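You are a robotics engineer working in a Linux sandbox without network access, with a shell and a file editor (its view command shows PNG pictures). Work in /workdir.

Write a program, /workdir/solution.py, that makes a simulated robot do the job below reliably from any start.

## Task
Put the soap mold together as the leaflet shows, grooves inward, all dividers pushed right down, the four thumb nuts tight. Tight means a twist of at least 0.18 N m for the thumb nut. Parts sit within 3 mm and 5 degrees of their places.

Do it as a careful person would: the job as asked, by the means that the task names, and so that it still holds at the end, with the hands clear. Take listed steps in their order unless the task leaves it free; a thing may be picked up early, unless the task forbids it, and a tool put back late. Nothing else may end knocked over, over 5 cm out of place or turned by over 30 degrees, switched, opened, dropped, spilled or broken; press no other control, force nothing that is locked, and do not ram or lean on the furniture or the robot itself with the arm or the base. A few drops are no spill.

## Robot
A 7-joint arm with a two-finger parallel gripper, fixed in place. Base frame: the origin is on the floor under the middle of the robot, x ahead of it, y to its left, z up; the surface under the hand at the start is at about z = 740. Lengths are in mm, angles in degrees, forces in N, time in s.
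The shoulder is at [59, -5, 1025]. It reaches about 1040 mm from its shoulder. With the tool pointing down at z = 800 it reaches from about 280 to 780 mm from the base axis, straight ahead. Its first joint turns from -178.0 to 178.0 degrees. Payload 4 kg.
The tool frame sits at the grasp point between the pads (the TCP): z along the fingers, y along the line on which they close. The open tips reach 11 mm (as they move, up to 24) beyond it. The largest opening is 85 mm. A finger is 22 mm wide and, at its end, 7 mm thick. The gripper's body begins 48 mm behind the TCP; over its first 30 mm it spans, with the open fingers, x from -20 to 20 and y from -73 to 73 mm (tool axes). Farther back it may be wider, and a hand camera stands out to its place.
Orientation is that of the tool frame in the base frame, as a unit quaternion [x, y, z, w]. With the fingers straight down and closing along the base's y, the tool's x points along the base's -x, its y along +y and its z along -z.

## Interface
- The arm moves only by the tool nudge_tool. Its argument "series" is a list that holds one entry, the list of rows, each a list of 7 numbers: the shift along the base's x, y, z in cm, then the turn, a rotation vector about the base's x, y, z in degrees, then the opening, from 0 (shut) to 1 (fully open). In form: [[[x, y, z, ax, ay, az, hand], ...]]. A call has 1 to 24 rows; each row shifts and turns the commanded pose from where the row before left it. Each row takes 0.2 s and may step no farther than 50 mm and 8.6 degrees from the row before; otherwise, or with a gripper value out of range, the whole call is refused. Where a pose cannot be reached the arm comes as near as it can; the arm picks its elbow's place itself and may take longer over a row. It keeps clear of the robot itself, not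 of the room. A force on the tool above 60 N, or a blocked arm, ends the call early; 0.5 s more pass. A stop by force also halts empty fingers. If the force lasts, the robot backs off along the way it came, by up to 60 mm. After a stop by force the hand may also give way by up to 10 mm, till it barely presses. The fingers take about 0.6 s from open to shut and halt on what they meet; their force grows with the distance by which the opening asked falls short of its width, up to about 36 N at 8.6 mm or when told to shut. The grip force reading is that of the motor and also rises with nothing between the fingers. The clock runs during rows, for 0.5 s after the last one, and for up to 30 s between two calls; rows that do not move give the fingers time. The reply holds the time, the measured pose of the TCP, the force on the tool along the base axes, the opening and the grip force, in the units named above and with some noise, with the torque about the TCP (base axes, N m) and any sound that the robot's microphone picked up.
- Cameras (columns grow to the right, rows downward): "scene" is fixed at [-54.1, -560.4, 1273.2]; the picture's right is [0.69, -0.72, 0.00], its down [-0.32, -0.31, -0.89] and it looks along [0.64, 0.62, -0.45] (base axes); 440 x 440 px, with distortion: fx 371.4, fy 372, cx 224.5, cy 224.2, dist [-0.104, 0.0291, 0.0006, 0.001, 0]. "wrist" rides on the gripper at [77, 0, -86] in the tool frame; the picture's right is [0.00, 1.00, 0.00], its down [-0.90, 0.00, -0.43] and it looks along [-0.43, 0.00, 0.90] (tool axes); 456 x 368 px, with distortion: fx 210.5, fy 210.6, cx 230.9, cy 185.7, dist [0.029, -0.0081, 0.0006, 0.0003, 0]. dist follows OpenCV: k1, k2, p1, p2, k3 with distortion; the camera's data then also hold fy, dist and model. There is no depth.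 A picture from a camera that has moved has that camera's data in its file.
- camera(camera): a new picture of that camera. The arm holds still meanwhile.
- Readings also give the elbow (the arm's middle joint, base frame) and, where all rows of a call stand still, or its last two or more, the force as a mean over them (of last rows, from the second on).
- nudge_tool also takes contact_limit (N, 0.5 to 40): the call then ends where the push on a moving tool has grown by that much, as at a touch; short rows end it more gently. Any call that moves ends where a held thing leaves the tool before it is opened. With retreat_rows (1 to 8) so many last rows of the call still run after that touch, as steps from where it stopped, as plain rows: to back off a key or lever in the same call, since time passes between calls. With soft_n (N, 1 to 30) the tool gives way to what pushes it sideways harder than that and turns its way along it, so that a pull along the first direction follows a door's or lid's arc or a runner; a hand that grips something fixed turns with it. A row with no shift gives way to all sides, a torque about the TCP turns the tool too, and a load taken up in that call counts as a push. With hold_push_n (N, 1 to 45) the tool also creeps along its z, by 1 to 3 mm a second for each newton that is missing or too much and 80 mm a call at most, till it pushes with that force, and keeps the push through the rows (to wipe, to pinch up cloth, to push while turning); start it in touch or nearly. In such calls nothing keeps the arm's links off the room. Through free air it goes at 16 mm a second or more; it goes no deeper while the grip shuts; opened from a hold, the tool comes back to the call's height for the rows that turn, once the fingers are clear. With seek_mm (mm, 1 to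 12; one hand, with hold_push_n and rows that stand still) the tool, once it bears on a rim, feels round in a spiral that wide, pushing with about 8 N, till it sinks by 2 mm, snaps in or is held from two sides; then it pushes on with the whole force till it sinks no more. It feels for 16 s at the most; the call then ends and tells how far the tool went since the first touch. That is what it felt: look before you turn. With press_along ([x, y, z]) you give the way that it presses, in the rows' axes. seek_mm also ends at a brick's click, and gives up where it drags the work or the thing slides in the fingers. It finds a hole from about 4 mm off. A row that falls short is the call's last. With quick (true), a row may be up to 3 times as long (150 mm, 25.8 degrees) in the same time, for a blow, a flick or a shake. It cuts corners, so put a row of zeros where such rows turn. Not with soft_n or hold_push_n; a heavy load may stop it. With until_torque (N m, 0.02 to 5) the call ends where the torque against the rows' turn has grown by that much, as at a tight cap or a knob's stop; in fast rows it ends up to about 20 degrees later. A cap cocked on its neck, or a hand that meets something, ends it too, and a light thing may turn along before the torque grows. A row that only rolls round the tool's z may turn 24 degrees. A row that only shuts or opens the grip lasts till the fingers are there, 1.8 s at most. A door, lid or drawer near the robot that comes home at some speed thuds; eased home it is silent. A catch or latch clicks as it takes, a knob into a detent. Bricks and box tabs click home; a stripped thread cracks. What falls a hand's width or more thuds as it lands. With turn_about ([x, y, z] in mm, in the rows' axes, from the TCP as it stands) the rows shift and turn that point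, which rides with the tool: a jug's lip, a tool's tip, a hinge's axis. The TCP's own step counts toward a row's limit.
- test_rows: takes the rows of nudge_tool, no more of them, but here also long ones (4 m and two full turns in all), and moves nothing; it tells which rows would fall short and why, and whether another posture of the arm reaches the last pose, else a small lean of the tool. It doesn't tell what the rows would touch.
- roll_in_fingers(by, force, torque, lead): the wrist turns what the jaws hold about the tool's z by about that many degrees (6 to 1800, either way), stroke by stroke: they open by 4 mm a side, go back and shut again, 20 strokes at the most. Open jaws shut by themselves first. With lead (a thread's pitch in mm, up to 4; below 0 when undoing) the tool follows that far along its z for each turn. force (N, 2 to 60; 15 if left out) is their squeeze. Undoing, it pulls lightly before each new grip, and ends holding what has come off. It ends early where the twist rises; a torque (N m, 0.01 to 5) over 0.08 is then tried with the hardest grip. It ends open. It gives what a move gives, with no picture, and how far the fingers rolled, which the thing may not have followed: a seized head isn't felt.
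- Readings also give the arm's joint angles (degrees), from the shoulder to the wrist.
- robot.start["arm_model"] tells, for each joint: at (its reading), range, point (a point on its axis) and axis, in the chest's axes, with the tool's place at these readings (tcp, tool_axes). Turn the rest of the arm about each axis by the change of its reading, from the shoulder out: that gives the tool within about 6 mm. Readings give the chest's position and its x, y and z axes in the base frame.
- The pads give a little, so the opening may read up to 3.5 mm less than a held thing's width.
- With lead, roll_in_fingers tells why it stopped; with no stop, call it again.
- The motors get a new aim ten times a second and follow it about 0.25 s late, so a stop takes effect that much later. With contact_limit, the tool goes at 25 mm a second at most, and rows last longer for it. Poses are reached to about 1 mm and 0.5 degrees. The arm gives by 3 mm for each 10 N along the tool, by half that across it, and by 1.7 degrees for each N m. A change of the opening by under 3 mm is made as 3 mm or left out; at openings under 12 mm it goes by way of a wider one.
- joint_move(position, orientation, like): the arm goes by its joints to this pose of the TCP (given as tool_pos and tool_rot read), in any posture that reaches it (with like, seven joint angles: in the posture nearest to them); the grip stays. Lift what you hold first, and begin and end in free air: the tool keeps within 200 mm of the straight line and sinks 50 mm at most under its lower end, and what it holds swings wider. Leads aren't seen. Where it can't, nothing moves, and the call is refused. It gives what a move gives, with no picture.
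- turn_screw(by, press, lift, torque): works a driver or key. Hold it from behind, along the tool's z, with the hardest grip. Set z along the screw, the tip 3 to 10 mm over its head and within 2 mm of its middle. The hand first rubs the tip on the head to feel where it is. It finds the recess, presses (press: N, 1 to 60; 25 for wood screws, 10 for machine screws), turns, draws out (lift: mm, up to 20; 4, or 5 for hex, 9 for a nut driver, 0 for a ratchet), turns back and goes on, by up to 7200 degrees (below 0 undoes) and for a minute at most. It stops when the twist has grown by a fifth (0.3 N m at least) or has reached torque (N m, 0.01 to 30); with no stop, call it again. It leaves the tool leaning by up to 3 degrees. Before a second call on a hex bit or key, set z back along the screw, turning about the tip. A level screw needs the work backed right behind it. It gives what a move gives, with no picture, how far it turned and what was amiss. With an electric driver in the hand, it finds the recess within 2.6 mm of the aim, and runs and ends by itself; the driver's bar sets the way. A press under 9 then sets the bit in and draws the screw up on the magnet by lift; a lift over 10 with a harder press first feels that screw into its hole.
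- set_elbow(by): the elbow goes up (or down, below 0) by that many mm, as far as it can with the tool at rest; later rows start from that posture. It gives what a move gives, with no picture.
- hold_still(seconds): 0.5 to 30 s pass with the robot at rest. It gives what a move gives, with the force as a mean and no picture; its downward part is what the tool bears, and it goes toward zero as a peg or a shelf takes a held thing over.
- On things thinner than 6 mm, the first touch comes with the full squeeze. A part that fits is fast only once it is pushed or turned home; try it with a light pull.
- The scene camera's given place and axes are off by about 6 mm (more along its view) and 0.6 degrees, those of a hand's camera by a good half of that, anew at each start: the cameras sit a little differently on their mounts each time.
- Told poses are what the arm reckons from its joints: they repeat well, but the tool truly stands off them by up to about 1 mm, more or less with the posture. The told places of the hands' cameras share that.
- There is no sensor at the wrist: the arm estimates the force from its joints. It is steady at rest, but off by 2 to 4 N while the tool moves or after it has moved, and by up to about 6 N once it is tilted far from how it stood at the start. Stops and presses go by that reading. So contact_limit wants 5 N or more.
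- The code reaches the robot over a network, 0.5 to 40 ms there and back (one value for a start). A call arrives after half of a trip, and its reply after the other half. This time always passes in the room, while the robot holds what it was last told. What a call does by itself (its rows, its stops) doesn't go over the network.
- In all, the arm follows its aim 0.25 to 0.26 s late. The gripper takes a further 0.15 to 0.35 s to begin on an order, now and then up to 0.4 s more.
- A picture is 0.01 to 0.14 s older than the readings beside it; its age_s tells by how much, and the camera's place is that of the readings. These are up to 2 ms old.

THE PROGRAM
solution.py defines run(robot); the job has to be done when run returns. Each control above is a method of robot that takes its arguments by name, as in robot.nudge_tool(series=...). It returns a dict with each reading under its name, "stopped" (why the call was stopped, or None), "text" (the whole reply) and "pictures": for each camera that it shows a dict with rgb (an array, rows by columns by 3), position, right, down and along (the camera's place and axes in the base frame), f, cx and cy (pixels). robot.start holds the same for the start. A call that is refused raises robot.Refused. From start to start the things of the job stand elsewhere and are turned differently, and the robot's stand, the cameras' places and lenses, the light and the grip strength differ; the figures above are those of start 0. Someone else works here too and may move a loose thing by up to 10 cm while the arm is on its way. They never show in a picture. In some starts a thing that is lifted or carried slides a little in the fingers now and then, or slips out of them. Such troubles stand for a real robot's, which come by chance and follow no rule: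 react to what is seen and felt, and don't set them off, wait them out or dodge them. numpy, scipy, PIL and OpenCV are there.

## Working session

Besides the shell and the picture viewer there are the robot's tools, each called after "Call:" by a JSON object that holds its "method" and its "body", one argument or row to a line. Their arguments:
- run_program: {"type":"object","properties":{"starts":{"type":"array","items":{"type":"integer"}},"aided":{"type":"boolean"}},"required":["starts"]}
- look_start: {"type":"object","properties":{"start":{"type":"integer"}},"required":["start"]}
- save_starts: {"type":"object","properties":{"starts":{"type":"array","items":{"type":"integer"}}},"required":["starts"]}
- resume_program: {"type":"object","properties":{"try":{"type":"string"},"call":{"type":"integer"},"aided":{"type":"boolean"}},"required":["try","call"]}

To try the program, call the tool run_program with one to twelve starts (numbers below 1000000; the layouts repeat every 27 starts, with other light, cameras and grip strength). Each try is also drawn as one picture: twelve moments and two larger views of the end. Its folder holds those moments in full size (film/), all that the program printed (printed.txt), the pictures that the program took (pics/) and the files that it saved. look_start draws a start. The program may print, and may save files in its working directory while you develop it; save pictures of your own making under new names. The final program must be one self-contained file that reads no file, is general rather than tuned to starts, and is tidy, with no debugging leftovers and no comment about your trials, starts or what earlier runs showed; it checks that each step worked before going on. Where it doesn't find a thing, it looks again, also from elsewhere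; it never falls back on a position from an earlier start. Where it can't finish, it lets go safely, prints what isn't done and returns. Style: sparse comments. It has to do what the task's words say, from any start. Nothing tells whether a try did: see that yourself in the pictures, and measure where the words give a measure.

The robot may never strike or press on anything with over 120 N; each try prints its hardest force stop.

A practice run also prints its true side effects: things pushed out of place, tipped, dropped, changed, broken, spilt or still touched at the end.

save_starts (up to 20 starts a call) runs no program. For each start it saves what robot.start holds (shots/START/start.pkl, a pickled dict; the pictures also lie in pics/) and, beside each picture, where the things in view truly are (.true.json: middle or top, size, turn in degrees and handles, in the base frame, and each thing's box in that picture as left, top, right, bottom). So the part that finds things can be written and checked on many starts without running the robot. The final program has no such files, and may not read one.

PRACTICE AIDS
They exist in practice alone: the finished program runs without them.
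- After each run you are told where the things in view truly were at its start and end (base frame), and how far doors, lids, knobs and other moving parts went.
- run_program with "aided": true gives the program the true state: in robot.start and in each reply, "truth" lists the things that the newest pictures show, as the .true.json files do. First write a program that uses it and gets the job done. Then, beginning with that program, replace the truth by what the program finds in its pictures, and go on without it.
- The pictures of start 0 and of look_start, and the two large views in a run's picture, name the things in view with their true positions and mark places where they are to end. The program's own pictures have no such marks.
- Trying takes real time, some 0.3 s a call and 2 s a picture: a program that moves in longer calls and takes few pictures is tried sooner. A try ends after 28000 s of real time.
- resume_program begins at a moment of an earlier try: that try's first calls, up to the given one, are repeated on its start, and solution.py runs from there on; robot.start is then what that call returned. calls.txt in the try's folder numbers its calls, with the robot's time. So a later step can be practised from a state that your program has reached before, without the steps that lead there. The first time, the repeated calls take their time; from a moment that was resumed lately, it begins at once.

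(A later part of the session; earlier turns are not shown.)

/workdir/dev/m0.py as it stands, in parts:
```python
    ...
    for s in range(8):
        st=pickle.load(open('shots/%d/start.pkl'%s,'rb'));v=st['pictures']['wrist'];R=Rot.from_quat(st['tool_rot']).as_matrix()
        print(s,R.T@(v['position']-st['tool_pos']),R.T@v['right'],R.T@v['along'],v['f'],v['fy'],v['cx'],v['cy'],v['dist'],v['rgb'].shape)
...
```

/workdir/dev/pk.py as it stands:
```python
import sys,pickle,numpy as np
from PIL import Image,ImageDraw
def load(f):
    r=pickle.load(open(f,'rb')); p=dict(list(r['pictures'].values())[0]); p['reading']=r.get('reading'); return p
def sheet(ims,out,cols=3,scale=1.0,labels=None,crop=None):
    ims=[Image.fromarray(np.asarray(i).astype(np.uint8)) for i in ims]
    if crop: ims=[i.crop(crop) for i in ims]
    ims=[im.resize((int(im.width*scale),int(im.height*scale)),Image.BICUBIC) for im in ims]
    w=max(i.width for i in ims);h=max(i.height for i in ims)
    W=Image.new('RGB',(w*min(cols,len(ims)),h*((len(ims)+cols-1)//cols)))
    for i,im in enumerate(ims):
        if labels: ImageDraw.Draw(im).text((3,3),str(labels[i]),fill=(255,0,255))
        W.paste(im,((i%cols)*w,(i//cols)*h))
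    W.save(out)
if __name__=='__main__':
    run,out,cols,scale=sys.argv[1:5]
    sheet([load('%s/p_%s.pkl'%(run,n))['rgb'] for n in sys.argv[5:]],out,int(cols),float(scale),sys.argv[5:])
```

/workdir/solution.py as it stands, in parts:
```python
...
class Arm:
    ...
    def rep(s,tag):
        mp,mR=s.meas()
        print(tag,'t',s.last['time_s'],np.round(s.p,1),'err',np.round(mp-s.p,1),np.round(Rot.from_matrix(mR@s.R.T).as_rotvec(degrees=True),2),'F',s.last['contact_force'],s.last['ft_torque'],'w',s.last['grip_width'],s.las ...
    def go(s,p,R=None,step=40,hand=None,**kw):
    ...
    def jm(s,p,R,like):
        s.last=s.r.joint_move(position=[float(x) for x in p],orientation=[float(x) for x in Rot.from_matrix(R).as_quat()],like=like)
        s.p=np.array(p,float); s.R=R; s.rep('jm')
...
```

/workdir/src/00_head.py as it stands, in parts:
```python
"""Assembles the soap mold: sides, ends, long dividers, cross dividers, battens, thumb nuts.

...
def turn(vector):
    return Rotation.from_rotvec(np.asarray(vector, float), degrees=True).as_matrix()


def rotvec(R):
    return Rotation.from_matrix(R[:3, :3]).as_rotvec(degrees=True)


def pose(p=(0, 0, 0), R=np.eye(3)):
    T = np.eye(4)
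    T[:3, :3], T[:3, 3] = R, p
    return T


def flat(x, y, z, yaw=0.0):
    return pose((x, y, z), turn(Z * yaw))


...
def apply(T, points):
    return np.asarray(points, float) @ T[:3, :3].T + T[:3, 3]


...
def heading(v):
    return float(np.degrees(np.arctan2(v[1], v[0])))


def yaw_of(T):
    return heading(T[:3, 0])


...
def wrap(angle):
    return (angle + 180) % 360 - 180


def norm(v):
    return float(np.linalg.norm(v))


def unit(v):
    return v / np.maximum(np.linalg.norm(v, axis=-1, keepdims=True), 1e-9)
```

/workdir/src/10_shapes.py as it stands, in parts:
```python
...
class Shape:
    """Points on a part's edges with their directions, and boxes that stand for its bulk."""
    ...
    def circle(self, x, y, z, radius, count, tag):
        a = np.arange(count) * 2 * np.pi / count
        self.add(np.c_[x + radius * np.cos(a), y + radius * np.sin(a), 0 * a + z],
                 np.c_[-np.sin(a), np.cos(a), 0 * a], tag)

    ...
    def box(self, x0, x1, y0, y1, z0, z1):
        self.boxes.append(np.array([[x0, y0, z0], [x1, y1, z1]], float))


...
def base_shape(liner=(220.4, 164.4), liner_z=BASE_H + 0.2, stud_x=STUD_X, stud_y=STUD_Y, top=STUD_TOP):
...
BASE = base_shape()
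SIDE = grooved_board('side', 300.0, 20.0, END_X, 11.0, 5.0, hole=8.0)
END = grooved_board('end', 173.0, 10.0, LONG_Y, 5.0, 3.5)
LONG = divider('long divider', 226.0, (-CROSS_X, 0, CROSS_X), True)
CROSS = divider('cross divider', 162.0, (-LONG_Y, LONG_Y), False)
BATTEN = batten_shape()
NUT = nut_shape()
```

View /workdir/v/a.png

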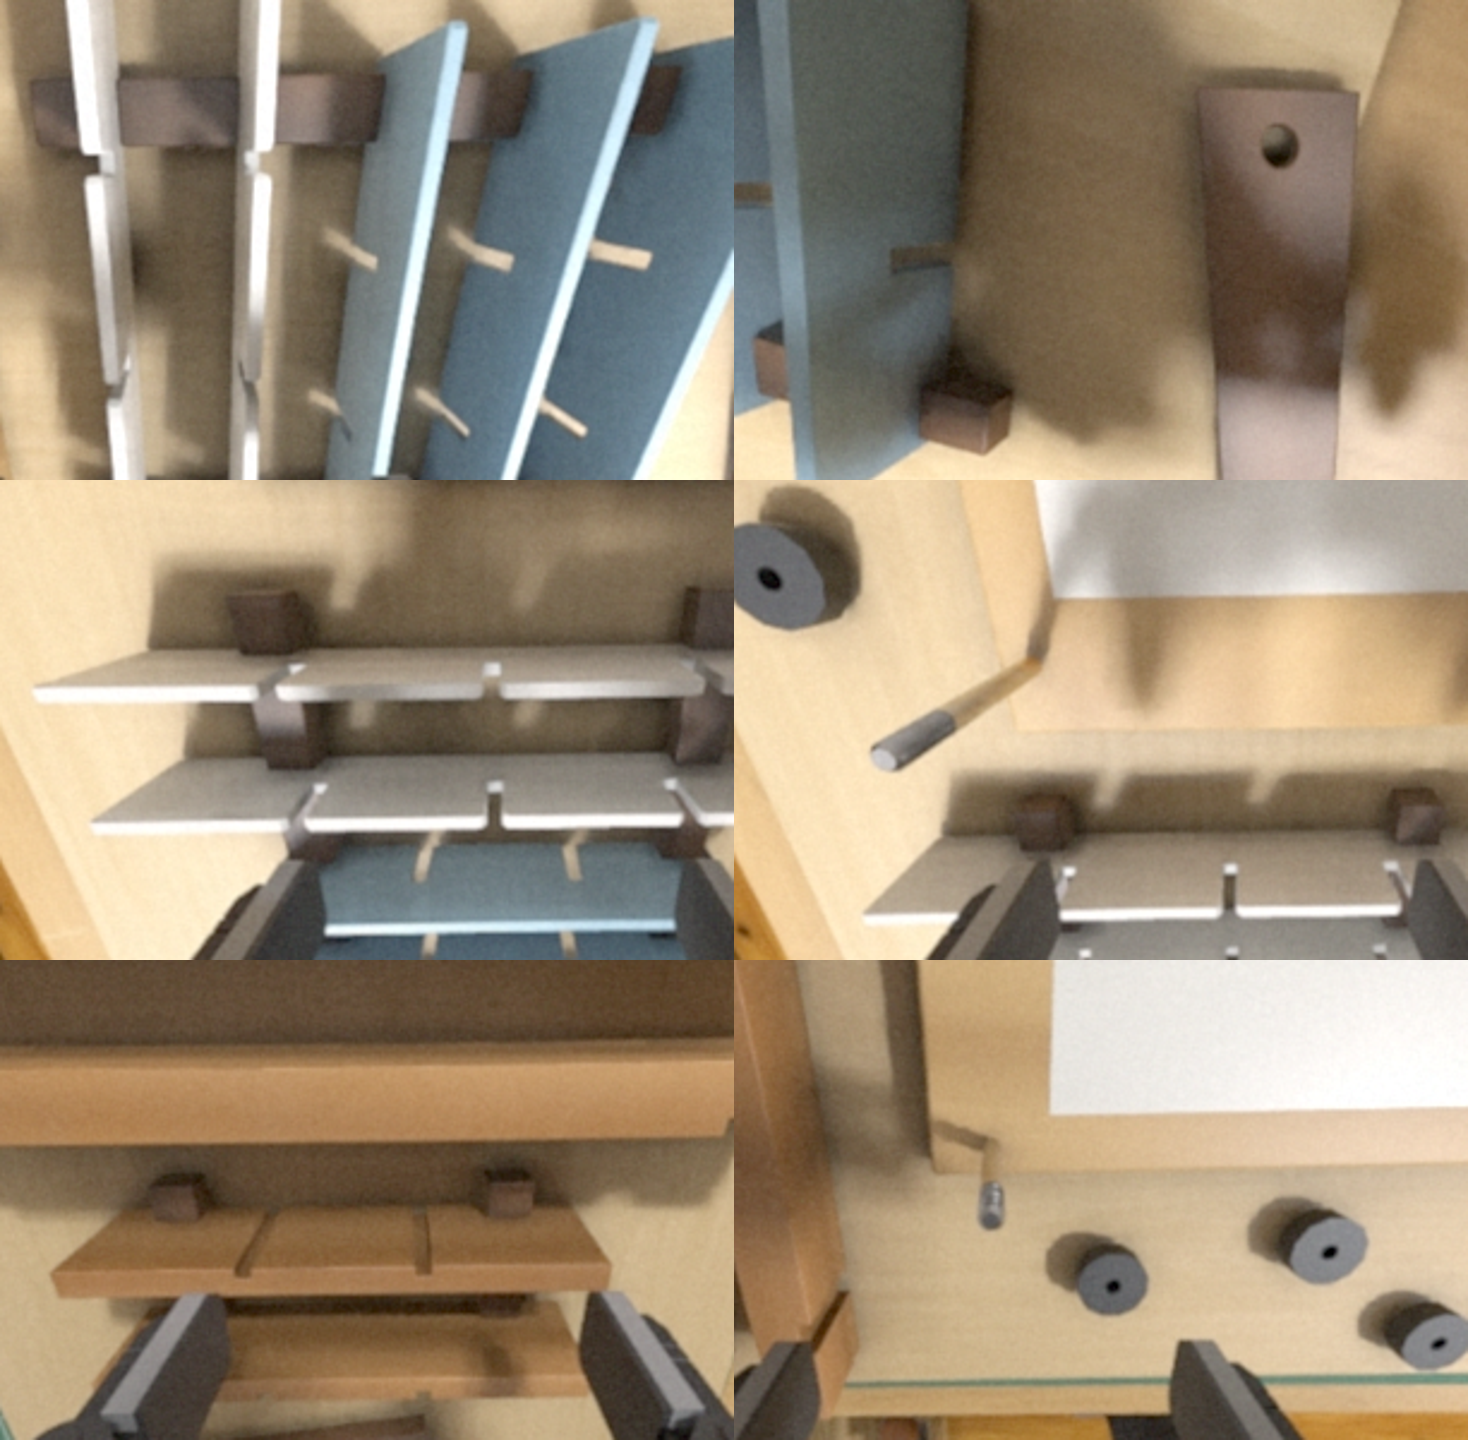

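```bash
cd /workdir
sed -i 's/^STUD_X, STUD_Y, STUD_TOP = .*/STUD_X, STUD_Y, STUD_TOP = 129.5, 92.0, 88.0/; s/^END_X, LONG_Y, CROSS_X = .*/END_X, LONG_Y, CROSS_X = 115.3, 28.0, 56.0/; s/END_X, 11.0, 5.0, hole=8.0/END_X, 11.2, 5.0, hole=8.0/' src/10_shapes.py
cat > src/20_vision.py <<'EOF'

# ---------------------------------------------------------------- edge fitting

CAMERA = pose((77.0, 0.0, -85.0), np.array([[0, -0.9030, -0.4296], [1, 0, 0], [0, -0.4296, 0.9030]]))
UPRIGHT = (20, 20, 1.0, 0.2, 0.2, 10)
FREE = (20, 20, 20, 10, 10, 10)
VIEW_ERROR = np.array([0.3, 0.3, 0.3, 0.04, 0.04, 0.04])


def tip_length(opening):
    """How far the fingertips reach beyond the TCP at this opening."""
    return float(np.interp(opening, [0, 20, 40, 60, 85], [24.3, 23.6, 21.8, 18.4, 11.0]))


def gripper_shape(opening):
    s, y, tip = Shape('gripper', 0, 0, 0), opening / 2, tip_length(opening)
    for side in (-1, 1):
        s.box(-13.5, 13.5, *sorted((side * (y - 1.5), side * (y + 11))), -50, tip + 2)
        s.box(-13.5, 13.5, *sorted((side * (y - 1.5), side * (y + 19))), -50, tip - 12)
        s.box(-22, 22, *sorted((side * (y - 6), side * 85)), -100, tip - 36)
    s.box(-40, 40, -55, 55, -120, -46)
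    return s


class Part:
    def __init__(self, shape, T):
        self.shape, self.T = shape, T
        self.support, self.seen, self.spread = 0.0, 0, np.full(6, np.inf)


class View:
    """A wrist picture. The hand's pose is taken from the camera's told place."""

    def __init__(self, picture, opening, mount):
        u, _, vt = np.linalg.svd(np.array([picture[k] for k in ('right', 'down', 'along')], float).T)
        self.hand = pose(picture['position'], u @ vt) @ inv(CAMERA)
        self.told_hand, self.mount = self.hand, mount
        self.focal = np.array([picture['f'], picture.get('fy', picture['f'])])
        self.centre = np.array([picture['cx'], picture['cy']])
        self.dist = np.array(picture.get('dist', np.zeros(5)), float)
        self.rgb = np.asarray(picture['rgb'], np.float32)
        self.gripper = gripper_shape(opening)
        self._slopes = {}

    @property
    def eye(self):
        return self.hand @ self.mount

    def project(self, points):
        """Pixels of these points, and which of them lie in the picture."""
        c = apply(inv(self.eye), points)
        depth = np.maximum(c[..., 2], 1.0)
        x, y = np.clip(c[..., 0] / depth, -1.5, 1.5), np.clip(c[..., 1] / depth, -1.5, 1.5)
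        k1, k2, p1, p2, k3 = self.dist
        r = x * x + y * y
        g = 1 + r * (k1 + r * (k2 + r * k3))
        uv = np.stack([x * g + 2 * p1 * x * y + p2 * (r + 2 * x * x),
                       y * g + p1 * (r + 2 * y * y) + 2 * p2 * x * y], -1) * self.focal + self.centre
        size = np.array(self.rgb.shape[1::-1])
        return uv, (c[..., 2] > 25) & (uv > 4).all(-1) & (uv < size - 5).all(-1)

    def hidden(self, points, parts):
        eye, out = self.eye[:3, 3], np.zeros(len(points), bool)
        for shape, T in [(p.shape, p.T) for p in parts] + [(self.gripper, self.hand)]:
            start = apply(inv(T), eye)
            ray = apply(inv(T), points) - start
            ray[np.abs(ray) < 1e-9] = 1e-9
            boxes = np.array(shape.boxes)
            a, b = (boxes[:, None, 0] + 0.1 - start) / ray, (boxes[:, None, 1] - 0.1 - start) / ray
            enter, leave = np.minimum(a, b).max(2), np.maximum(a, b).min(2)
            out |= ((enter < leave) & (enter < 1) & (leave > 0)).any(0)
        return out

    def outline(self, part, scene):
        """The part's visible edge points: own coordinates, directions, pixels and pixel normals."""
        s, eye = part.shape, apply(inv(part.T), self.eye[:3, 3])
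        points, tangents = [s.points], [s.tangents]
        for x, y, radius, z0, z1 in s.barrels:
            across = np.cross(unit(np.array([x - eye[0], y - eye[1], 0])), Z) * radius
            axis = np.linspace((x, y, z0), (x, y, z1), 6)
            points += [axis - across, axis + across]
            tangents += [np.tile(Z, (12, 1))]
        points, tangents = np.vstack(points), np.vstack(tangents)
        world = apply(part.T, points)
        uv, keep = self.project(world)
        keep[keep] = ~self.hidden(world[keep], [part] + [p for p in scene if p is not part])
        points, tangents, uv = points[keep], tangents[keep], uv[keep]
        along = self.project(apply(part.T, points + 0.2 * tangents))[0] - uv
        keep = np.linalg.norm(along, axis=1) > 0.03
        return points[keep], tangents[keep], uv[keep], unit(along[keep])[:, ::-1] * [1, -1]

    def edges(self, uv, normal, reach):
        """Offset and relative strength of the colour edge nearest to each pixel along its normal."""
        steps = np.arange(-reach - 2, reach + 2.01, 0.5)
        along = normal[:, ::-1] * [-1, 1]
        profile = 0
        for side in (-1, 0, 1):
            at = (uv + side * along)[:, None] + normal[:, None] * steps[:, None]
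            profile = profile + cv2.remap(self.rgb, at.astype(np.float32), None, cv2.INTER_CUBIC,
                                          borderMode=cv2.BORDER_REPLICATE) / 3
        slope = 2 * np.linalg.norm(gaussian_filter1d(profile, 1.3, axis=1, order=1, mode='nearest'), axis=2)
        peak = (slope >= np.roll(slope, 1, 1)) & (slope > np.roll(slope, -1, 1)) & (np.abs(steps) <= reach)
        merit = np.minimum(slope, 30) * peak * np.exp(-(steps / reach) ** 2)
        i, k = np.clip(merit.argmax(1), 1, len(steps) - 2), np.arange(len(uv))
        a, b, c = slope[k, i - 1], slope[k, i], slope[k, i + 1]
        offset = steps[i] + 0.25 * np.clip((a - c) / np.minimum(a - 2 * b + c, -1e-6), -1, 1)
        return offset, b * peak[k, i] / (3 + 0.02 * profile[k, i].mean(1))


def crowded(uv, normal):
    """Edge points that lie too near to a parallel edge to be told from it."""
    d = uv[:, None] - uv[None]
    across = np.abs((d * normal[:, None]).sum(2))
    return ((across > 0.5) & (across < 2.8) & ((d ** 2).sum(2) < 36) & (np.abs(normal @ normal.T) > 0.98)).any(1)


def twist(x):
    return pose(x[:3], turn(x[3:]))


def untwist(T):
    return np.r_[T[:3, 3], rotvec(T)]


def lever(gradient, points):
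    return np.c_[gradient, np.radians(np.cross(points, gradient))]


def fit(views, parts, slack, scene=(), reaches=(6, 4, 2.5, 2, 1.5, 1.5), view_error=VIEW_ERROR, mount_error=None):
    """Moves the parts (and the views, a little) until the model edges lie on the pictures' edges.

    slack holds the deviations to expect of a part along and about its own axes. With mount_error
    the camera's mount, which all views share, is corrected as well.
    """
    scene = list(parts) + [p for p in scene if p not in parts]
    n, m = len(parts), len(views)
    sigma = np.r_[np.broadcast_to(slack, (n, 6)).ravel(), np.tile(view_error, m),
                  np.zeros(6) if mount_error is None else mount_error] + 1e-4
    first, mount = [p.T for p in parts], views[0].mount
    for reach in reaches:
        found = []
        for j, view in enumerate(views):
            for i, part in enumerate(parts):
                points, _, uv, normal = view.outline(part, scene)
                if len(points):
                    offset, strength = view.edges(uv, normal, reach)
                    weight = np.clip(strength - 0.6, 0, 1.5) / 1.5 * np.where(crowded(uv, normal), 0.1, 1)
                    found.append((i, j, points, normal, uv + normal * offset[:, None], weight, strength))
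        for _ in range(3):
            state = np.concatenate([untwist(inv(a) @ p.T) for a, p in zip(first, parts)]
                                   + [untwist(inv(v.told_hand) @ v.hand) for v in views]
                                   + [untwist(inv(CAMERA) @ mount) * (mount_error is not None)])
            H, g = np.diag(sigma ** -2), state / sigma ** 2
            seen, good = np.zeros(n), np.zeros(n)
            for i, j, points, normal, edge, weight, strength in found:
                view, T = views[j], parts[i].T
                world = apply(T, points)
                miss = ((view.project(world)[0] - edge) * normal).sum(1)
                c = apply(inv(view.eye), world)
                slope = np.c_[normal, -(normal * c[:, :2]).sum(1) / c[:, 2]] * view.focal[0] / c[:, 2:]
                out = slope @ view.eye[:3, :3].T
                J = np.c_[lever(out @ T[:3, :3], points),
                          -lever(out @ view.hand[:3, :3], apply(inv(view.hand), world)), -lever(slope, c)]
                w = weight / (1 + (miss / max(0.3, reach / 4)) ** 2) ** 2 / 0.4 ** 2
                at = np.r_[6 * i:6 * i + 6, 6 * (n + j):6 * (n + j) + 6, 6 * (n + m):6 * (n + m) + 6]
                H[np.ix_(at, at)] += J.T @ (J * w[:, None])
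                g[at] += J.T @ (w * miss)
                seen[i] += len(miss)
                good[i] += ((np.abs(miss) < 0.75) & (strength > 0.8)).sum()
            step = -np.linalg.solve(H, g).reshape(-1, 6)
            if mount_error is not None:
                mount[:] = mount @ twist(step[-1])
            for part, x in zip(parts, step):
                part.T = part.T @ twist(x)
            for view, x in zip(views, step[n:]):
                view.hand = view.hand @ twist(x)
    spread = np.sqrt(np.diag(np.linalg.inv(H))).reshape(-1, 6)
    for i, part in enumerate(parts):
        part.seen, part.support, part.spread = int(seen[i]), good[i] / max(seen[i], 1), spread[i]

EOF
cat > dev/t1.py <<'EOF'
import os,sys,glob,time; os.chdir("/workdir"); sys.path.insert(0,'dev')
from pk import *
exec(''.join(open(f).read() for f in sorted(glob.glob('src/[012]*.py'))))
exec(open('dev/draw.py').read())
run='runs/006_start0'
mount=CAMERA.copy()
VV={os.path.basename(f)[2:-4]:(lambda p:View(p,p['reading']['grip_width'],mount))(load(f)) for f in sorted(glob.glob(run+'/p_*.pkl'))}
vs=lambda *a:[VV['v%02d'%i] for i in a]
W=[Part(*a) for a in [(BASE,flat(652,142,749,-89)),(SIDE,flat(614,342,749,181)),(SIDE,flat(614,397,749,1)),(END,flat(613,452,749,181)),(END,flat(612,497,749,1)),
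 (LONG,flat(619,-58,749,1)),(LONG,flat(620,-96,749,1)),(CROSS,flat(620,-134,749,1)),(CROSS,flat(621,-172,749,1)),(CROSS,flat(621,-210,749,1)),
 (NUT,flat(475,88,749)),(NUT,flat(517,144,749)),(BATTEN,pose([556,-312,747],turn(Z*20)@turn([8,0,0])))]]
t=time.time()
fit(vs(*range(7))+[VV['w85']],W[:1],(20,20,.3,.2,.2,10),W,reaches=(10,7,4,3,2,1.5,1.5),mount_error=(4,4,4,.5,.5,.5))
print(untwist(inv(CAMERA)@mount),time.time()-t);show(W[0])
for ks,v in [((1,2),vs(19,20,21,22,23,24,27)),((3,4),vs(19,24,25,26,27)),((5,6,7,8,9),vs(10,11,12,13,14,15)),((10,11),vs(7,8,9,28,29,30)),((12,),vs(16,17))]:
    t=time.time();fit(v,[W[k] for k in ks],FREE if ks[0]>9 else (20,20,5,2,2,10),W);print(time.time()-t)
    for k in ks: show(W[k])
sheet([overlay(VV[n],W,2) for n in ['v00','v11','v25','v17']],'v/a.png',2,.8)
EOF
cat > dev/draw.py <<'EOF'
np.set_printoptions(precision=2,suppress=True,linewidth=200)
def show(p,tag=''):
    R=turn(-Z*yaw_of(p.T))@p.T[:3,:3]
    print(tag,p.shape.name,p.T[:3,3],'yaw %.2f'%yaw_of(p.T),'rp',rotvec(R)[:2],'sup %.2f/%d'%(p.support,p.seen),'sd',p.spread)
def overlay(v,parts,k=2,scene=None):
    im=cv2.resize(np.clip(255*(v.rgb/255)**.8,0,255).astype(np.uint8),None,fx=k,fy=k,interpolation=cv2.INTER_CUBIC)
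    for p in parts:
        _,_,uv,n=v.outline(p,scene or parts)
        if not len(uv): continue
        o,s=v.edges(uv,n,1.5)
        for q,a,b in zip(uv,o,s):
            cv2.circle(im,tuple(int(x) for x in np.round(((q+.5)*k-.5)*16)),16,(0,255,0) if abs(a)<.75 and b>.8 else (255,0,255),-1,cv2.LINE_AA,4)
    return im
EOF
python3 dev/t1.py
```

```text
[ 0.48  2.91 -2.64  0.04  0.54 -0.07] 0.6723587512969971
 base [651.47 142.91 748.98] yaw -89.00 rp [-0.02 -0.11] sup 0.72/2392 sd [0.13 0.12 0.3  0.04 0.03 0.25]
0.4674103260040283
 side [613.89 342.35 748.61] yaw -179.04 rp [-0.2  -0.07] sup 0.87/881 sd [0.14 0.12 0.19 0.05 0.08 0.02]
 side [613.04 397.63 748.91] yaw 0.98 rp [ 0.21 -0.04] sup 0.89/1131 sd [0.13 0.12 0.14 0.04 0.05 0.02]
0.3087763786315918
 end [612.45 452.61 748.96] yaw -178.97 rp [-0.28  0.21] sup 0.88/855 sd [0.15 0.15 0.16 0.07 0.06 0.03]
 end [611.63 498.05 748.86] yaw 0.97 rp [ 0.64 -0.28] sup 0.82/543 sd [0.15 0.16 0.16 0.1  0.09 0.04]
0.7833549976348877
 long divider [618.77 -57.35 748.24] yaw 1.01 rp [ 0.17 -0.13] sup 0.86/927 sd [0.13 0.13 0.14 0.05 0.05 0.02]
 long divider [619.46 -95.59 748.35] yaw 0.97 rp [ 0.14 -0.07] sup 0.86/822 sd [0.13 0.13 0.15 0.06 0.06 0.03]
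 cross divider [ 619.73 -133.85  748.56] yaw 0.95 rp [ 0.04 -0.12] sup 0.81/669 sd [0.14 0.13 0.15 0.06 0.08 0.03]
 cross divider [ 620.43 -172.17  748.39] yaw 0.94 rp [-0.15 -0.17] sup 0.81/544 sd [0.14 0.14 0.15 0.07 0.06 0.03]
 cross divider [ 621.09 -210.38  748.07] yaw 1.01 rp [-0.   -0.24] sup 0.76/606 sd [0.14 0.14 0.15 0.06 0.08 0.04]
0.18064284324645996
 nut [475.33  88.43 748.83] yaw 0.87 rp [-0.46 -1.36] sup 0.79/375 sd [0.23 0.17 0.27 0.36 0.37 1.96]
 nut [516.64 144.33 749.16] yaw 3.79 rp [-0.34 -1.62] sup 0.71/333 sd [0.18 0.17 0.25 0.4  0.43 2.31]
0.05724740028381348
 batten [ 555.57 -311.11  744.4 ] yaw 19.62 rp [ 5.2  -2.63] sup 0.79/223 sd [0.23 0.24 0.41 0.66 0.37 0.06]
```

View /workdir/v/a.png

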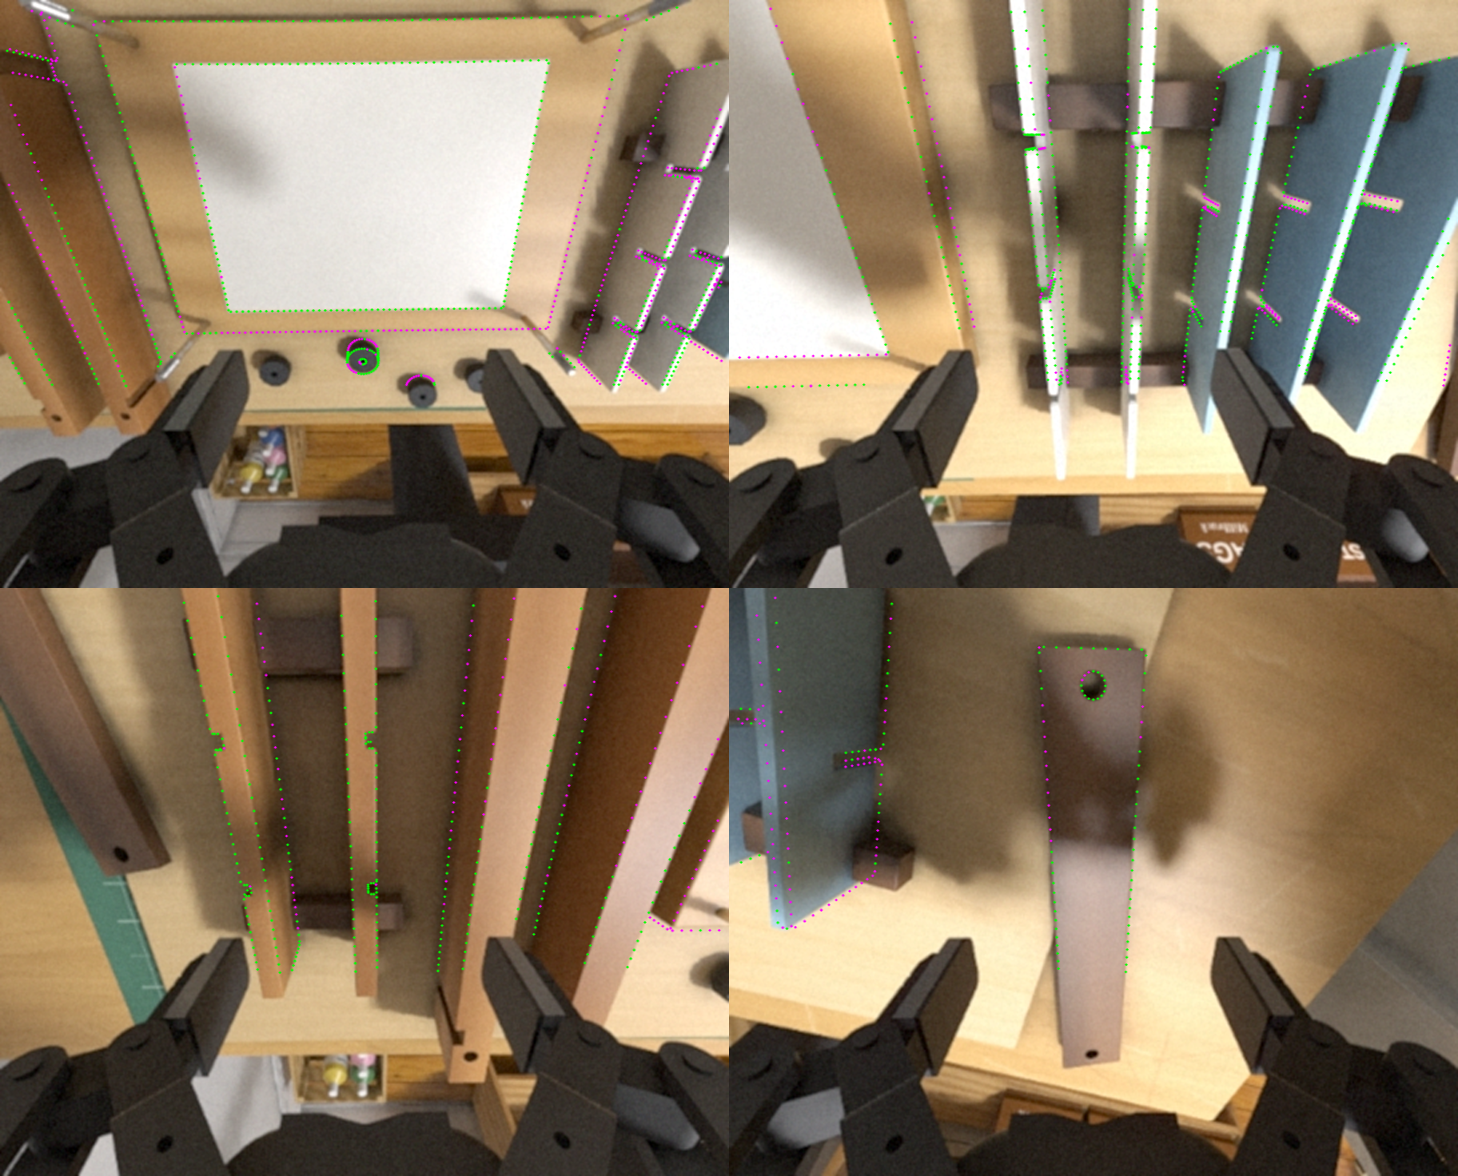

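```bash
cd /workdir; python3 - <<'EOF'
import re
s=open('src/20_vision.py').read()
s=s.replace("    s.box(-40, 40, -55, 55, -120, -46)\n","    s.box(-22, 22, -55, 55, -120, -46)\n")
open('src/20_vision.py','w').write(s)
import pickle
print({(p['f'],p['fy'],p['cx'],p['cy'],tuple(p['dist'])) for s in range(29) for p in [pickle.load(open('shots/%d/start.pkl'%s,'rb'))['pictures']['wrist']]})
print(len({(p['f'],p['fy'],p['cx'],p['cy'],tuple(p['dist'])) for s in range(29) for p in [pickle.load(open('shots/%d/start.pkl'%s,'rb'))['pictures']['scene']]}))
EOF
cat > dev/t2.py <<'EOF'
import os,sys,glob,time; os.chdir("/workdir"); sys.path.insert(0,'dev')
from pk import *
exec(''.join(open(f).read() for f in sorted(glob.glob('src/[012]*.py'))))
exec(open('dev/draw.py').read())
def fullcal(views,parts,slack,lens_sig,gamma=1.0):
    """dev: fit with lens (f,fy,cx,cy,k1,k2) and brightness-sign edge bias"""
    n,m=len(parts),len(views);mount=views[0].mount
    sigma=np.r_[np.broadcast_to(slack,(n,6)).ravel(),np.tile(VIEW_ERROR,m),(4,4,4,.5,.5,.5),lens_sig]+1e-6
    first=[p.T for p in parts];L=np.zeros(len(lens_sig));f0,c0,d0=views[0].focal.copy(),views[0].centre.copy(),views[0].dist.copy()
    def setl(L,vs):
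        for v in vs: v.focal=f0+L[0]+[0,L[1]];v.centre=c0+L[2:4];v.dist=d0+[L[4],L[5],0,0,0]
    for reach in (2.5,2,1.5):
        found=[]
        for j,v in enumerate(views):
            for i,p in enumerate(parts):
                pts,_,uv,nn=v.outline(p,parts)
                if len(pts):
                    o,st=v.edges(uv,nn,reach);w=np.clip(st-.6,0,1.5)/1.5*np.where(crowded(uv,nn),.1,1);e=uv+nn*o[:,None]
                    a=cv2.remap(v.rgb,(e+2*nn)[None].astype(np.float32),None,1)[0].mean(1);b=cv2.remap(v.rgb,(e-2*nn)[None].astype(np.float32),None,1)[0].mean(1)
                    found.append((i,j,pts,nn,e,w,(a-b)/(a+b+1)))
        for _ in range(3):
            state=np.concatenate([untwist(inv(a)@p.T) for a,p in zip(first,parts)]+[untwist(inv(v.told_hand)@v.hand) for v in views]+[untwist(inv(CAMERA)@mount),L])
            H,g=np.diag(sigma**-2),state/sigma**2;allm=[]
            for i,j,points,normal,edge,weight,con in found:
                view,T=views[j],parts[i].T;world=apply(T,points);u0=view.project(world)[0]
                miss=((u0-edge)*normal).sum(1)+L[6]*con
                c=apply(inv(view.eye),world);slope=np.c_[normal,-(normal*c[:,:2]).sum(1)/c[:,2]]*view.focal[0]/c[:,2:];out=slope@view.eye[:3,:3].T
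                JL=[]
                for k in range(6):
                    l=L.copy();l[k]+=1e-3;setl(l,[view]);JL.append(((view.project(world)[0]-u0)*normal).sum(1)/1e-3)
                setl(L,[view])
                J=np.c_[lever(out@T[:3,:3],points),-lever(out@view.hand[:3,:3],apply(inv(view.hand),world)),-lever(slope,c),np.array(JL).T,con]
                w=weight/(1+(miss/.4)**2)**2/.4**2;at=np.r_[6*i:6*i+6,6*(n+j):6*(n+j)+6,6*(n+m):6*(n+m)+13]
                H[np.ix_(at,at)]+=J.T@(J*w[:,None]);g[at]+=J.T@(w*miss);allm.append(miss[weight>.9])
            st=-np.linalg.solve(H,g);L+=st[-7:];setl(L,views);step=st[:-7].reshape(-1,6);mount[:]=mount@twist(step[-1])
            for p,x in zip(parts,step): p.T=p.T@twist(x)
            for v,x in zip(views,step[n:]): v.hand=v.hand@twist(x)
    print('lens',np.round(L,4).tolist(),'sd',np.sqrt(np.diag(np.linalg.inv(H)))[-7:],'mount',untwist(inv(CAMERA)@mount),'med',np.median(abs(np.concatenate(allm))))
    e=np.array([untwist(v.hand@inv(v.told_hand))[3:].tolist()+(v.hand[:3,3]-v.told_hand[:3,3]).tolist() for v in views]);print('view err rot,pos',e.mean(0),e.std(0))
    setl(0*L,views) if 0 else None
if __name__=='__main__':
  run='runs/006_start0'
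  for sig in [(0,0,0,0,0,0,0),(0,0,0,0,0,0,2),(5,2,5,5,.05,.02,2)]:
    mount=CAMERA@twist(np.array([.48,2.5,-2.5,-.2,.5,.2]))
    V=[(lambda p:View(p,p['reading']['grip_width'],mount))(load(f)) for f in sorted(glob.glob(run+'/p_[vt]*.pkl'))]
    BASE=base_shape((220,164),18.2)
    W=[Part(*a) for a in [(BASE,flat(651.5,142.9,749,-89.2)),(SIDE,flat(613.9,342.4,749,181)),(SIDE,flat(613,397.6,749,1)),(END,flat(612.4,452.6,749,181)),(END,flat(611.6,497.8,749,1)),
 (LONG,flat(618.8,-57.5,749,1)),(LONG,flat(619.5,-95.6,749,1)),(CROSS,flat(619.8,-133.8,749,1)),(CROSS,flat(620.5,-172,749,1)),(CROSS,flat(621,-210,749,1))]]
    fullcal(V,W,(20,20,.05,.2,.05,10),sig)
    print(np.array([[*p.T[:3,3],yaw_of(p.T)] for p in W]).T)
EOF
python3 dev/t2.py
```

```text
{(210.5, 210.6, 230.9, 185.7, (np.float64(0.029), np.float64(-0.0081), np.float64(0.0006), np.float64(0.0003), np.float64(0.0)))}
25
lens [0.0, -0.0, -0.0, 0.0, -0.0, -0.0, -0.0] sd [0. 0. 0. 0. 0. 0. 0.] mount [ 0.83  2.35 -2.84 -0.15  0.43  0.19] med 0.2229858958638912
view err rot,pos [-0.    0.01  0.   -0.   -0.    0.  ] [0.03 0.01 0.03 0.17 0.53 0.35]
[[ 651.36  613.95  613.15  612.52  611.89  619.23  619.7   620.38  620.83  621.35]
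 [ 142.88  342.85  398.    453.29  498.57  -58.08  -96.15 -134.37 -172.62 -210.66]
 [ 749.13  748.99  749.01  749.01  748.94  748.97  748.96  749.02  748.99  748.98]
 [ -89.29 -179.29    0.72 -179.28    0.68    0.7     0.7     0.69    0.7     0.72]]
lens [0.0, -0.0, -0.0, 0.0, -0.0, -0.0, -0.2271] sd [0.   0.   0.   0.   0.   0.   0.01] mount [ 0.79  2.41 -2.91 -0.13  0.45  0.19] med 0.21445504448222194
view err rot,pos [-0.    0.01  0.   -0.   -0.    0.  ] [0.03 0.01 0.03 0.17 0.58 0.36]
[[ 651.4   613.92  613.16  612.52  611.89  619.22  619.67  620.22  620.71  621.23]
 [ 142.92  342.87  398.13  453.28  498.6   -58.09  -96.26 -134.49 -172.74 -210.77]
 [ 749.16  749.    748.99  748.99  748.96  748.98  748.95  749.01  748.98  748.98]
 [ -89.28 -179.28    0.73 -179.26    0.7     0.71    0.7     0.69    0.71    0.72]]
lens [1.5331, -0.4876, -0.3211, 1.6005, -0.0039, 0.0011, -0.2081] sd [0.13 0.05 0.07 0.12 0.   0.   0.01] mount [ 0.43  2.98 -3.92 -0.38  0.46  0.21] med 0.20641908582014307
view err rot,pos [-0.    0.01  0.   -0.    0.    0.  ] [0.02 0.01 0.03 0.19 0.51 0.42]
[[ 651.41  613.87  613.18  612.54  611.93  619.2   619.71  620.38  620.84  621.37]
 [ 142.9   342.77  398.02  453.23  498.42  -58.04  -96.18 -134.34 -172.52 -210.57]
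 [ 749.09  749.01  749.01  749.    748.97  748.96  748.96  748.99  749.    749.  ]
 [ -89.27 -179.26    0.74 -179.26    0.7     0.73    0.73    0.72    0.72    0.75]]
```

```bash
cd /workdir; cat > src/40_arm.py <<'EOF'

# ---------------------------------------------------------------- arm

DOWN = np.diag([1.0, -1.0, -1.0])
SHOULDER = np.array([60.0, 0.0, 1025.0])
UPPER_ARM, FOREARM, WRIST_TO_TCP = 420.8, 314.3, 309.5
FULL_OPENING = 85.0


class Trouble(Exception):
    """A step did not work."""


def aim(p, side=0.0, lean=0.0):
    """A hand pose pointing down with its camera toward heading `side`, leaning toward the camera."""
    return pose(p, turn(Z * side) @ turn(-Y * lean) @ DOWN)


def wrist_of(T):
    return T[:3, 3] - WRIST_TO_TCP * T[:3, 2] - SHOULDER


def lean_and_roll(T):
    """The hand's lean as a rotation vector, and its roll measured from the arm's own heading."""
    axis = np.cross(-Z, T[:3, 2])
    lean = unit(axis) * np.degrees(np.arctan2(norm(axis), -T[2, 2]))
    return lean, wrap(heading(turn(-lean) @ T[:3, 0]) - heading(wrist_of(T)))


def reachable(T, stretch=726.0):
    w = wrist_of(T)
    return 300 < norm(w) < stretch and norm(w[:2]) > 150 and abs(lean_and_roll(T)[1]) < 150


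def elbow_up(T):
    """Joint angles near those that reach T with the elbow on top."""
    w = wrist_of(T)
    d = min(norm(w), UPPER_ARM + FOREARM - 1)
    bend = 180 - np.degrees(np.arccos((UPPER_ARM ** 2 + FOREARM ** 2 - d * d) / (2 * UPPER_ARM * FOREARM)))
    raise_ = np.degrees(np.arccos((UPPER_ARM ** 2 + d * d - FOREARM ** 2) / (2 * UPPER_ARM * d)))
    upper = 90 - np.degrees(np.arcsin(w[2] / norm(w))) - raise_
    lean, roll = lean_and_roll(T)
    return [float(a) for a in (heading(w), upper, 0, bend, 0, 180 - upper - bend - norm(lean), roll)]


def between(A, B, step, angle=8.0):
    """Poses from A to B, easing in and out; the wrist never rolls through its stop."""
    (lean_a, roll_a), (lean_b, roll_b) = lean_and_roll(A), lean_and_roll(B)
    side_a, side_b = roll_a + heading(wrist_of(A)), roll_b + heading(wrist_of(B))
    size = max(norm(B[:3, 3] - A[:3, 3]) / step, (norm(lean_b - lean_a) + abs(side_b - side_a)) / angle)
    count = max(1, int(np.ceil(size)))
    paces = np.r_[0.5, np.ones(count - 1), 0.5] if count > 1 else np.ones(1)
    return [pose(A[:3, 3] + s * (B[:3, 3] - A[:3, 3]),
                 turn(lean_a + s * (lean_b - lean_a)) @ turn(Z * (side_a + s * (side_b - side_a))) @ DOWN)
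            for s in np.cumsum(paces) / paces.sum()]


class Arm:
    """Hand poses are kept in the frame of the camera's told places."""

    def __init__(self, robot):
        self.robot, self.reading = robot, robot.start
        self.asked = FULL_OPENING
        self.mount = CAMERA.copy()
        self.offset = np.eye(4)

    def _told(self):
        return pose(self.reading['tool_pos'], Rotation.from_quat(self.reading['tool_rot']).as_matrix())

    @property
    def T(self):
        told = self._told()
        return pose(told[:3, 3] + self.offset[:3, 3], self.offset[:3, :3] @ told[:3, :3])

    @property
    def opening(self):
        return self.reading['grip_width']

    @property
    def force(self):
        return np.array(self.reading['contact_force'])

    def look(self):
        view = View(self.robot.camera(camera='wrist')['pictures']['wrist'], self.opening, self.mount)
        told = self._told()
        self.offset = pose(view.hand[:3, 3] - told[:3, 3], view.hand[:3, :3] @ told[:3, :3].T)
        return view

    def rows(self, steps, **options):
        """Runs steps (shift in mm, turn in degrees); tells why they were stopped, if they were."""
        rows = [[float(v) for v in (*np.divide(s[:3], 10), *s[3:], self.asked / FULL_OPENING)] for s in steps]
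        for i in range(0, len(rows), 24):
            self.reading = self.robot.nudge_tool(series=[rows[i:i + 24]], **options)
            if self.reading['stopped']:
                return self.reading['stopped']
        return None

    def move(self, *goals, step=45.0, **options):
        path = [self.T]
        for goal in goals:
            path += between(path[-1], goal, step)
        return self.rows([np.r_[b[:3, 3] - a[:3, 3], rotvec(b[:3, :3] @ a[:3, :3].T)]
                          for a, b in zip(path, path[1:])], **options)

    def slide(self, by, step=45.0, **options):
        count = max(1, int(np.ceil(norm(by) / step)))
        return self.rows([np.r_[np.divide(by, count), 0, 0, 0]] * count, **options)

    def grip(self, opening):
        self.asked = float(np.clip(opening, 0, FULL_OPENING))
        self.rows([np.zeros(6)])

    def unfold(self, T):
        """Goes to T by the joints, into the posture with the elbow on top."""
        self.reading = self.robot.joint_move(
            position=[float(v) for v in T[:3, 3]], like=elbow_up(T),
            orientation=[float(v) for v in Rotation.from_matrix(T[:3, :3]).as_quat()])

EOF
cat > dev/dbg.py <<'EOF'

import pickle,time
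np.set_printoptions(precision=2,suppress=True,linewidth=220)
def show(p,tag=''):
    R=turn(-Z*yaw_of(p.T))@p.T[:3,:3]
    print(tag,p.shape.name,p.T[:3,3],'yaw %.2f'%yaw_of(p.T),'rp',rotvec(R)[:2],'sup %.2f/%d'%(p.support,p.seen),'sd',p.spread)
def rep(a,tag,goal=None):
    r=a.reading
    e='' if goal is None else 'err %s %s'%(a.T[:3,3]-goal[:3,3],rotvec(a.T[:3,:3]@goal[:3,:3].T))
    print(tag,'t',r['time_s'],a.T[:3,3],e,'F',r['contact_force'],r['ft_torque'],'w',r['grip_width'],r['gripper_force'],r['stopped'] or '',r.get('sound',''))
SH={'mold base':BASE,'grooved side':SIDE,'mold end':END,'long divider':LONG,'cross divider':CROSS,'clamp batten':BATTEN,'thumb nut':NUT}
def truth_parts(tr):
    out=[]
    for t in tr:
        if t['name'] in SH:
            s=SH[t['name']];c=t['centre']
            out.append(Part(s,flat(c[0],c[1],t['foot_top_z'][0] if t['tilt']==0 else c[2]-s.height/2,t['yaw']+(90 if s is BATTEN else 0))))
    return out
EOF
cat > dev/e3.py <<'EOF'
def run(robot):
    a=Arm(robot);W=truth_parts(robot.start['truth']);base=[p for p in W if p.shape is BASE][0]
    a.unfold(aim([620,142,920]));V=[a.look()]
    for p,s in [([650,142,900],100),([600,60,900],20),([650,142,900],-100),([600,220,900],0)]:
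        a.move(aim(p,s));V.append(a.look())
    fit(V,[base],(20,20,.3,.2,.2,10),W,reaches=(10,7,4,3,2,1.5,1.5),mount_error=(4,4,4,.5,.5,.5));show(base);print(untwist(inv(CAMERA)@a.mount))
    G=aim([600,142,880],0)
    for k in range(4): a.move(G);rep(a,'to G',G)
    for d in [[.2,0,0],[.2,0,0],[.2,0,0],[-.2,0,0],[-.2,0,0],[-.2,0,0],[0,.2,0],[0,.2,0],[0,.2,0],[0,-.2,0],[0,-.2,0],[0,-.2,0],[0,1,0],[0,-1,0],[1,0,0],[-1,0,0]]:
        a.slide(np.array(d));rep(a,str(d),G)
    for d in [.1,.1,.1,-.1,-.1,-.1]:
        a.rows([np.r_[0,0,0,0,0,d]]);v=a.look();rep(a,'yaw %s'%d,G)
    for k in range(5): a.slide(-Z*2);rep(a,'down2',G)
    a.slide(-Z*20,step=2);rep(a,'down20',G)
    a.slide(Z*30);rep(a,'up',G)
    # touch liner with shut fingers
    a.grip(0);a.move(aim([650,142,767+24+8]));rep(a,'above')
    a.slide(-Z*12,step=1,contact_limit=5);rep(a,'touch');print(a.reading['text'])
    a.rows([np.zeros(6)]*2);rep(a,'still')
    for k in range(4): a.slide(-Z*1);rep(a,'push')
    for k in range(7): a.slide(Z*1);rep(a,'back')
    # drag by pressing on the liner is not used; drag by the near right stud
    a.move(aim([650,142,900]));a.grip(30)
    s=apply(base.T,[STUD_X,-STUD_Y,0]) 
    a.move(aim([s[0],s[1],880],0));a.move(aim([s[0],s[1],810],0));a.grip(0);rep(a,'stud')
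    for k in range(4): a.slide(np.array([15,0,0]),step=5);rep(a,'drag')
    a.grip(30);a.slide(Z*80);a.move(aim([620,142,920]));a.look()
EOF
cat > dev/mk.sh <<'EOF'
#!/bin/bash
cd /workdir; cat src/[0-8]*.py dev/dbg.py "$@" > solution.py; python3 -m py_compile solution.py
EOF
cat > dev/last.sh <<'EOF'
#!/bin/bash
cd /workdir; ls -d runs/* | sort -V | tail -${1:-1}
EOF
chmod +x dev/*.sh; dev/mk.sh dev/e3.py
```

```text
(no output)
```

Call:
{"method": "run_program", "body": {
  "starts": [0],
  "aided": true
}}

```text
start 0: the program ran to its end; ended at 79 s after 77 calls; force stops 0; side effects: none; picture: runs/007_start0/film.png
truly, at the start (base frame, mm): mold base middle [652.0, 142.0, 793.0], turned -89.0 degrees; grooved side middle [614.0, 342.0, 771.0], turned -179.0 degrees; mold end middle [613.0, 452.0, 771.0], turned -179.0 degrees; long divider middle [619.0, -58.0, 771.0], turned 1.0 degrees; clamp batten middle [678.0, 588.0, 753.0], turned -77.0 degrees; grooved side middle [614.0, 397.0, 771.0], turned 1.0 degrees; mold end middle [612.0, 497.0, 771.0], turned 1.0 degrees; long divider middle [620.0, -96.0, 771.0], turned 1.0 degrees; clamp batten middle [556.0, -312.0, 752.0], turned 110.0 degrees; cross divider middle [620.0, -134.0, 771.0], turned 1.0 degrees; cross divider middle [621.0, -172.0, 771.0], turned 1.0 degrees; cross divider middle [621.0, -210.0, 771.0], turned 1.0 degrees; thumb nut middle [503.0, 223.0, 756.0], turned -165.0 degrees; thumb nut middle [517.0, 144.0, 756.0], turned -14.0 degrees; thumb nut middle [475.0, 88.0, 756.0], turned 73.0 degrees; thumb nut middle [493.0, 35.0, 756.0], turned -89.0 degrees
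truly, at the end (base frame, mm): mold base middle [686.0, 152.0, 793.0], turned -81.0 degrees; grooved side middle [614.0, 342.0, 771.0], turned -179.0 degrees; mold end middle [613.0, 452.0, 771.0], turned -179.0 degrees; long divider middle [619.0, -58.0, 771.0], turned 1.0 degrees; clamp batten middle [678.0, 588.0, 753.0], turned -77.0 degrees; grooved side middle [614.0, 397.0, 771.0], turned 1.0 degrees; mold end middle [612.0, 497.0, 771.0], turned 1.0 degrees; long divider middle [620.0, -96.0, 771.0], turned 1.0 degrees; clamp batten middle [556.0, -312.0, 752.0], turned 110.0 degrees; cross divider middle [620.0, -134.0, 771.0], turned 1.0 degrees; cross divider middle [621.0, -172.0, 771.0], turned 1.0 degrees; cross divider middle [621.0, -210.0, 771.0], turned 1.0 degrees; thumb nut middle [503.0, 223.0, 756.0], turned -165.0 degrees; thumb nut middle [517.0, 144.0, 756.0], turned -14.0 degrees; thumb nut middle [476.0, 88.0, 756.0], turned 73.0 degrees; thumb nut middle [493.0, 35.0, 756.0], turned -89.0 degrees
[ 0.11 -0.02 -0.19] F [0.1, -0.4, -1.6] [-0.03, -0.05, 0.03] w 85.1 0.1  
above t 52.2 [650.13 142.52 798.77]  F [-1.2, -0.3, -0.6] [0.07, -0.24, 0.04] w 0.0 26.7  
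touch t 55.2 [650.63 142.42 790.57]  F [-2.6, -1.4, 3.3] [0.14, -0.42, 0.09] w 0.0 26.2 stopped in row 12: the force on the tool changed by as much as was asked; the commanded pose now lies on the row's line, as far along as the tool got 
time_s: 55.2
tool_pos: [651.4, 142.2, 790.9]
tool_rot: [1.0, 0.003, 0.0, -0.001]
contact_force: [-2.6, -1.4, 3.3]
ft_torque: [0.14, -0.42, 0.09]
grip_width: 0.0
gripper_force: 26.2
joint angles: [13.6, 54.5, 0.6, 67.9, -0.8, 57.6, -12.5]
elbow: [394.0, 76.0, 1268.9]
joints allow a turn about the tool's z of: [190.0, -220.0]
chest position: [0.0, -0.2, 1024.6]
chest axes: [[1.0, 0.0, 0.0], [0.0, 1.0, 0.0], [0.0, 0.0, 1.0]]
stopped in row 12: the force on the tool changed by as much as was asked; the commanded pose now lies on the row's line, as far along as the tool got
still t 56.1 [650.63 142.52 790.57]  F [-2.2, -1.4, 1.1] [0.16, -0.42, 0.08] w 0.0 26.5  
push t 56.8 [650.83 142.52 790.47]  F [-2.1, -1.3, 3.2] [0.13, -0.38, 0.05] w 0.0 27.0  
push t 57.6 [650.83 142.52 790.47]  F [-1.4, -0.6, 4.7] [0.15, -0.36, 0.06] w 0.0 26.0  
push t 58.3 [650.83 142.52 790.47]  F [-2.0, -0.8, 6.2] [0.15, -0.35, 0.04] w 0.0 26.3  
push t 59.0 [650.83 142.52 790.47]  F [-2.6, -0.9, 7.7] [0.14, -0.32, 0.05] w 0.0 26.2  
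back t 59.7 [650.83 142.52 790.47]  F [-2.0, -0.8, 6.2] [0.16, -0.34, 0.05] w 0.0 25.9  
back t 60.5 [650.83 142.52 790.47]  F [-1.4, -0.6, 4.7] [0.15, -0.37, 0.04] w 0.0 26.2  
back t 61.2 [650.63 142.32 790.57]  F [-0.5, -0.2, 3.4] [0.12, -0.31, 0.05] w 0.0 26.8  
back t 61.9 [650.13 142.02 790.57]  F [-1.4, -1.0, 1.6] [0.11, -0.28, 0.06] w 0.0 26.5  
back t 62.6 [649.93 142.22 790.97]  F [-1.1, -0.8, 1.1] [0.08, -0.26, 0.04] w 0.0 26.6  
back t 63.4 [650.23 142.02 792.47]  F [-1.0, -0.5, -0.1] [0.05, -0.27, -0.02] w 0.0 27.3  
back t 64.1 [649.83 141.82 793.57]  F [0.0, -1.3, -0.7] [0.16, -0.12, -0.02] w 0.0 26.5  
stud t 70.5 [560.93  12.12 810.37]  F [-1.9, 1.0, 0.0] [-0.01, -0.26, -0.05] w 5.9 34.8  
drag t 71.6 [574.33  10.82 809.77]  F [-6.3, -2.1, 1.4] [0.0, -0.05, 0.02] w 5.9 35.6  
drag t 72.7 [589.33  10.72 809.27]  F [-6.4, -2.3, -0.8] [0.01, -0.35, 0.01] w 5.9 34.9  
drag t 73.8 [604.23   9.92 808.97]  F [-4.7, -3.5, -0.2] [0.16, -0.27, 0.12] w 5.9 36.0  
drag t 75.0 [619.43  10.42 808.67]  F [-4.8, -2.2, 0.2] [-0.05, -0.25, 0.07] w 5.9 35.3
```

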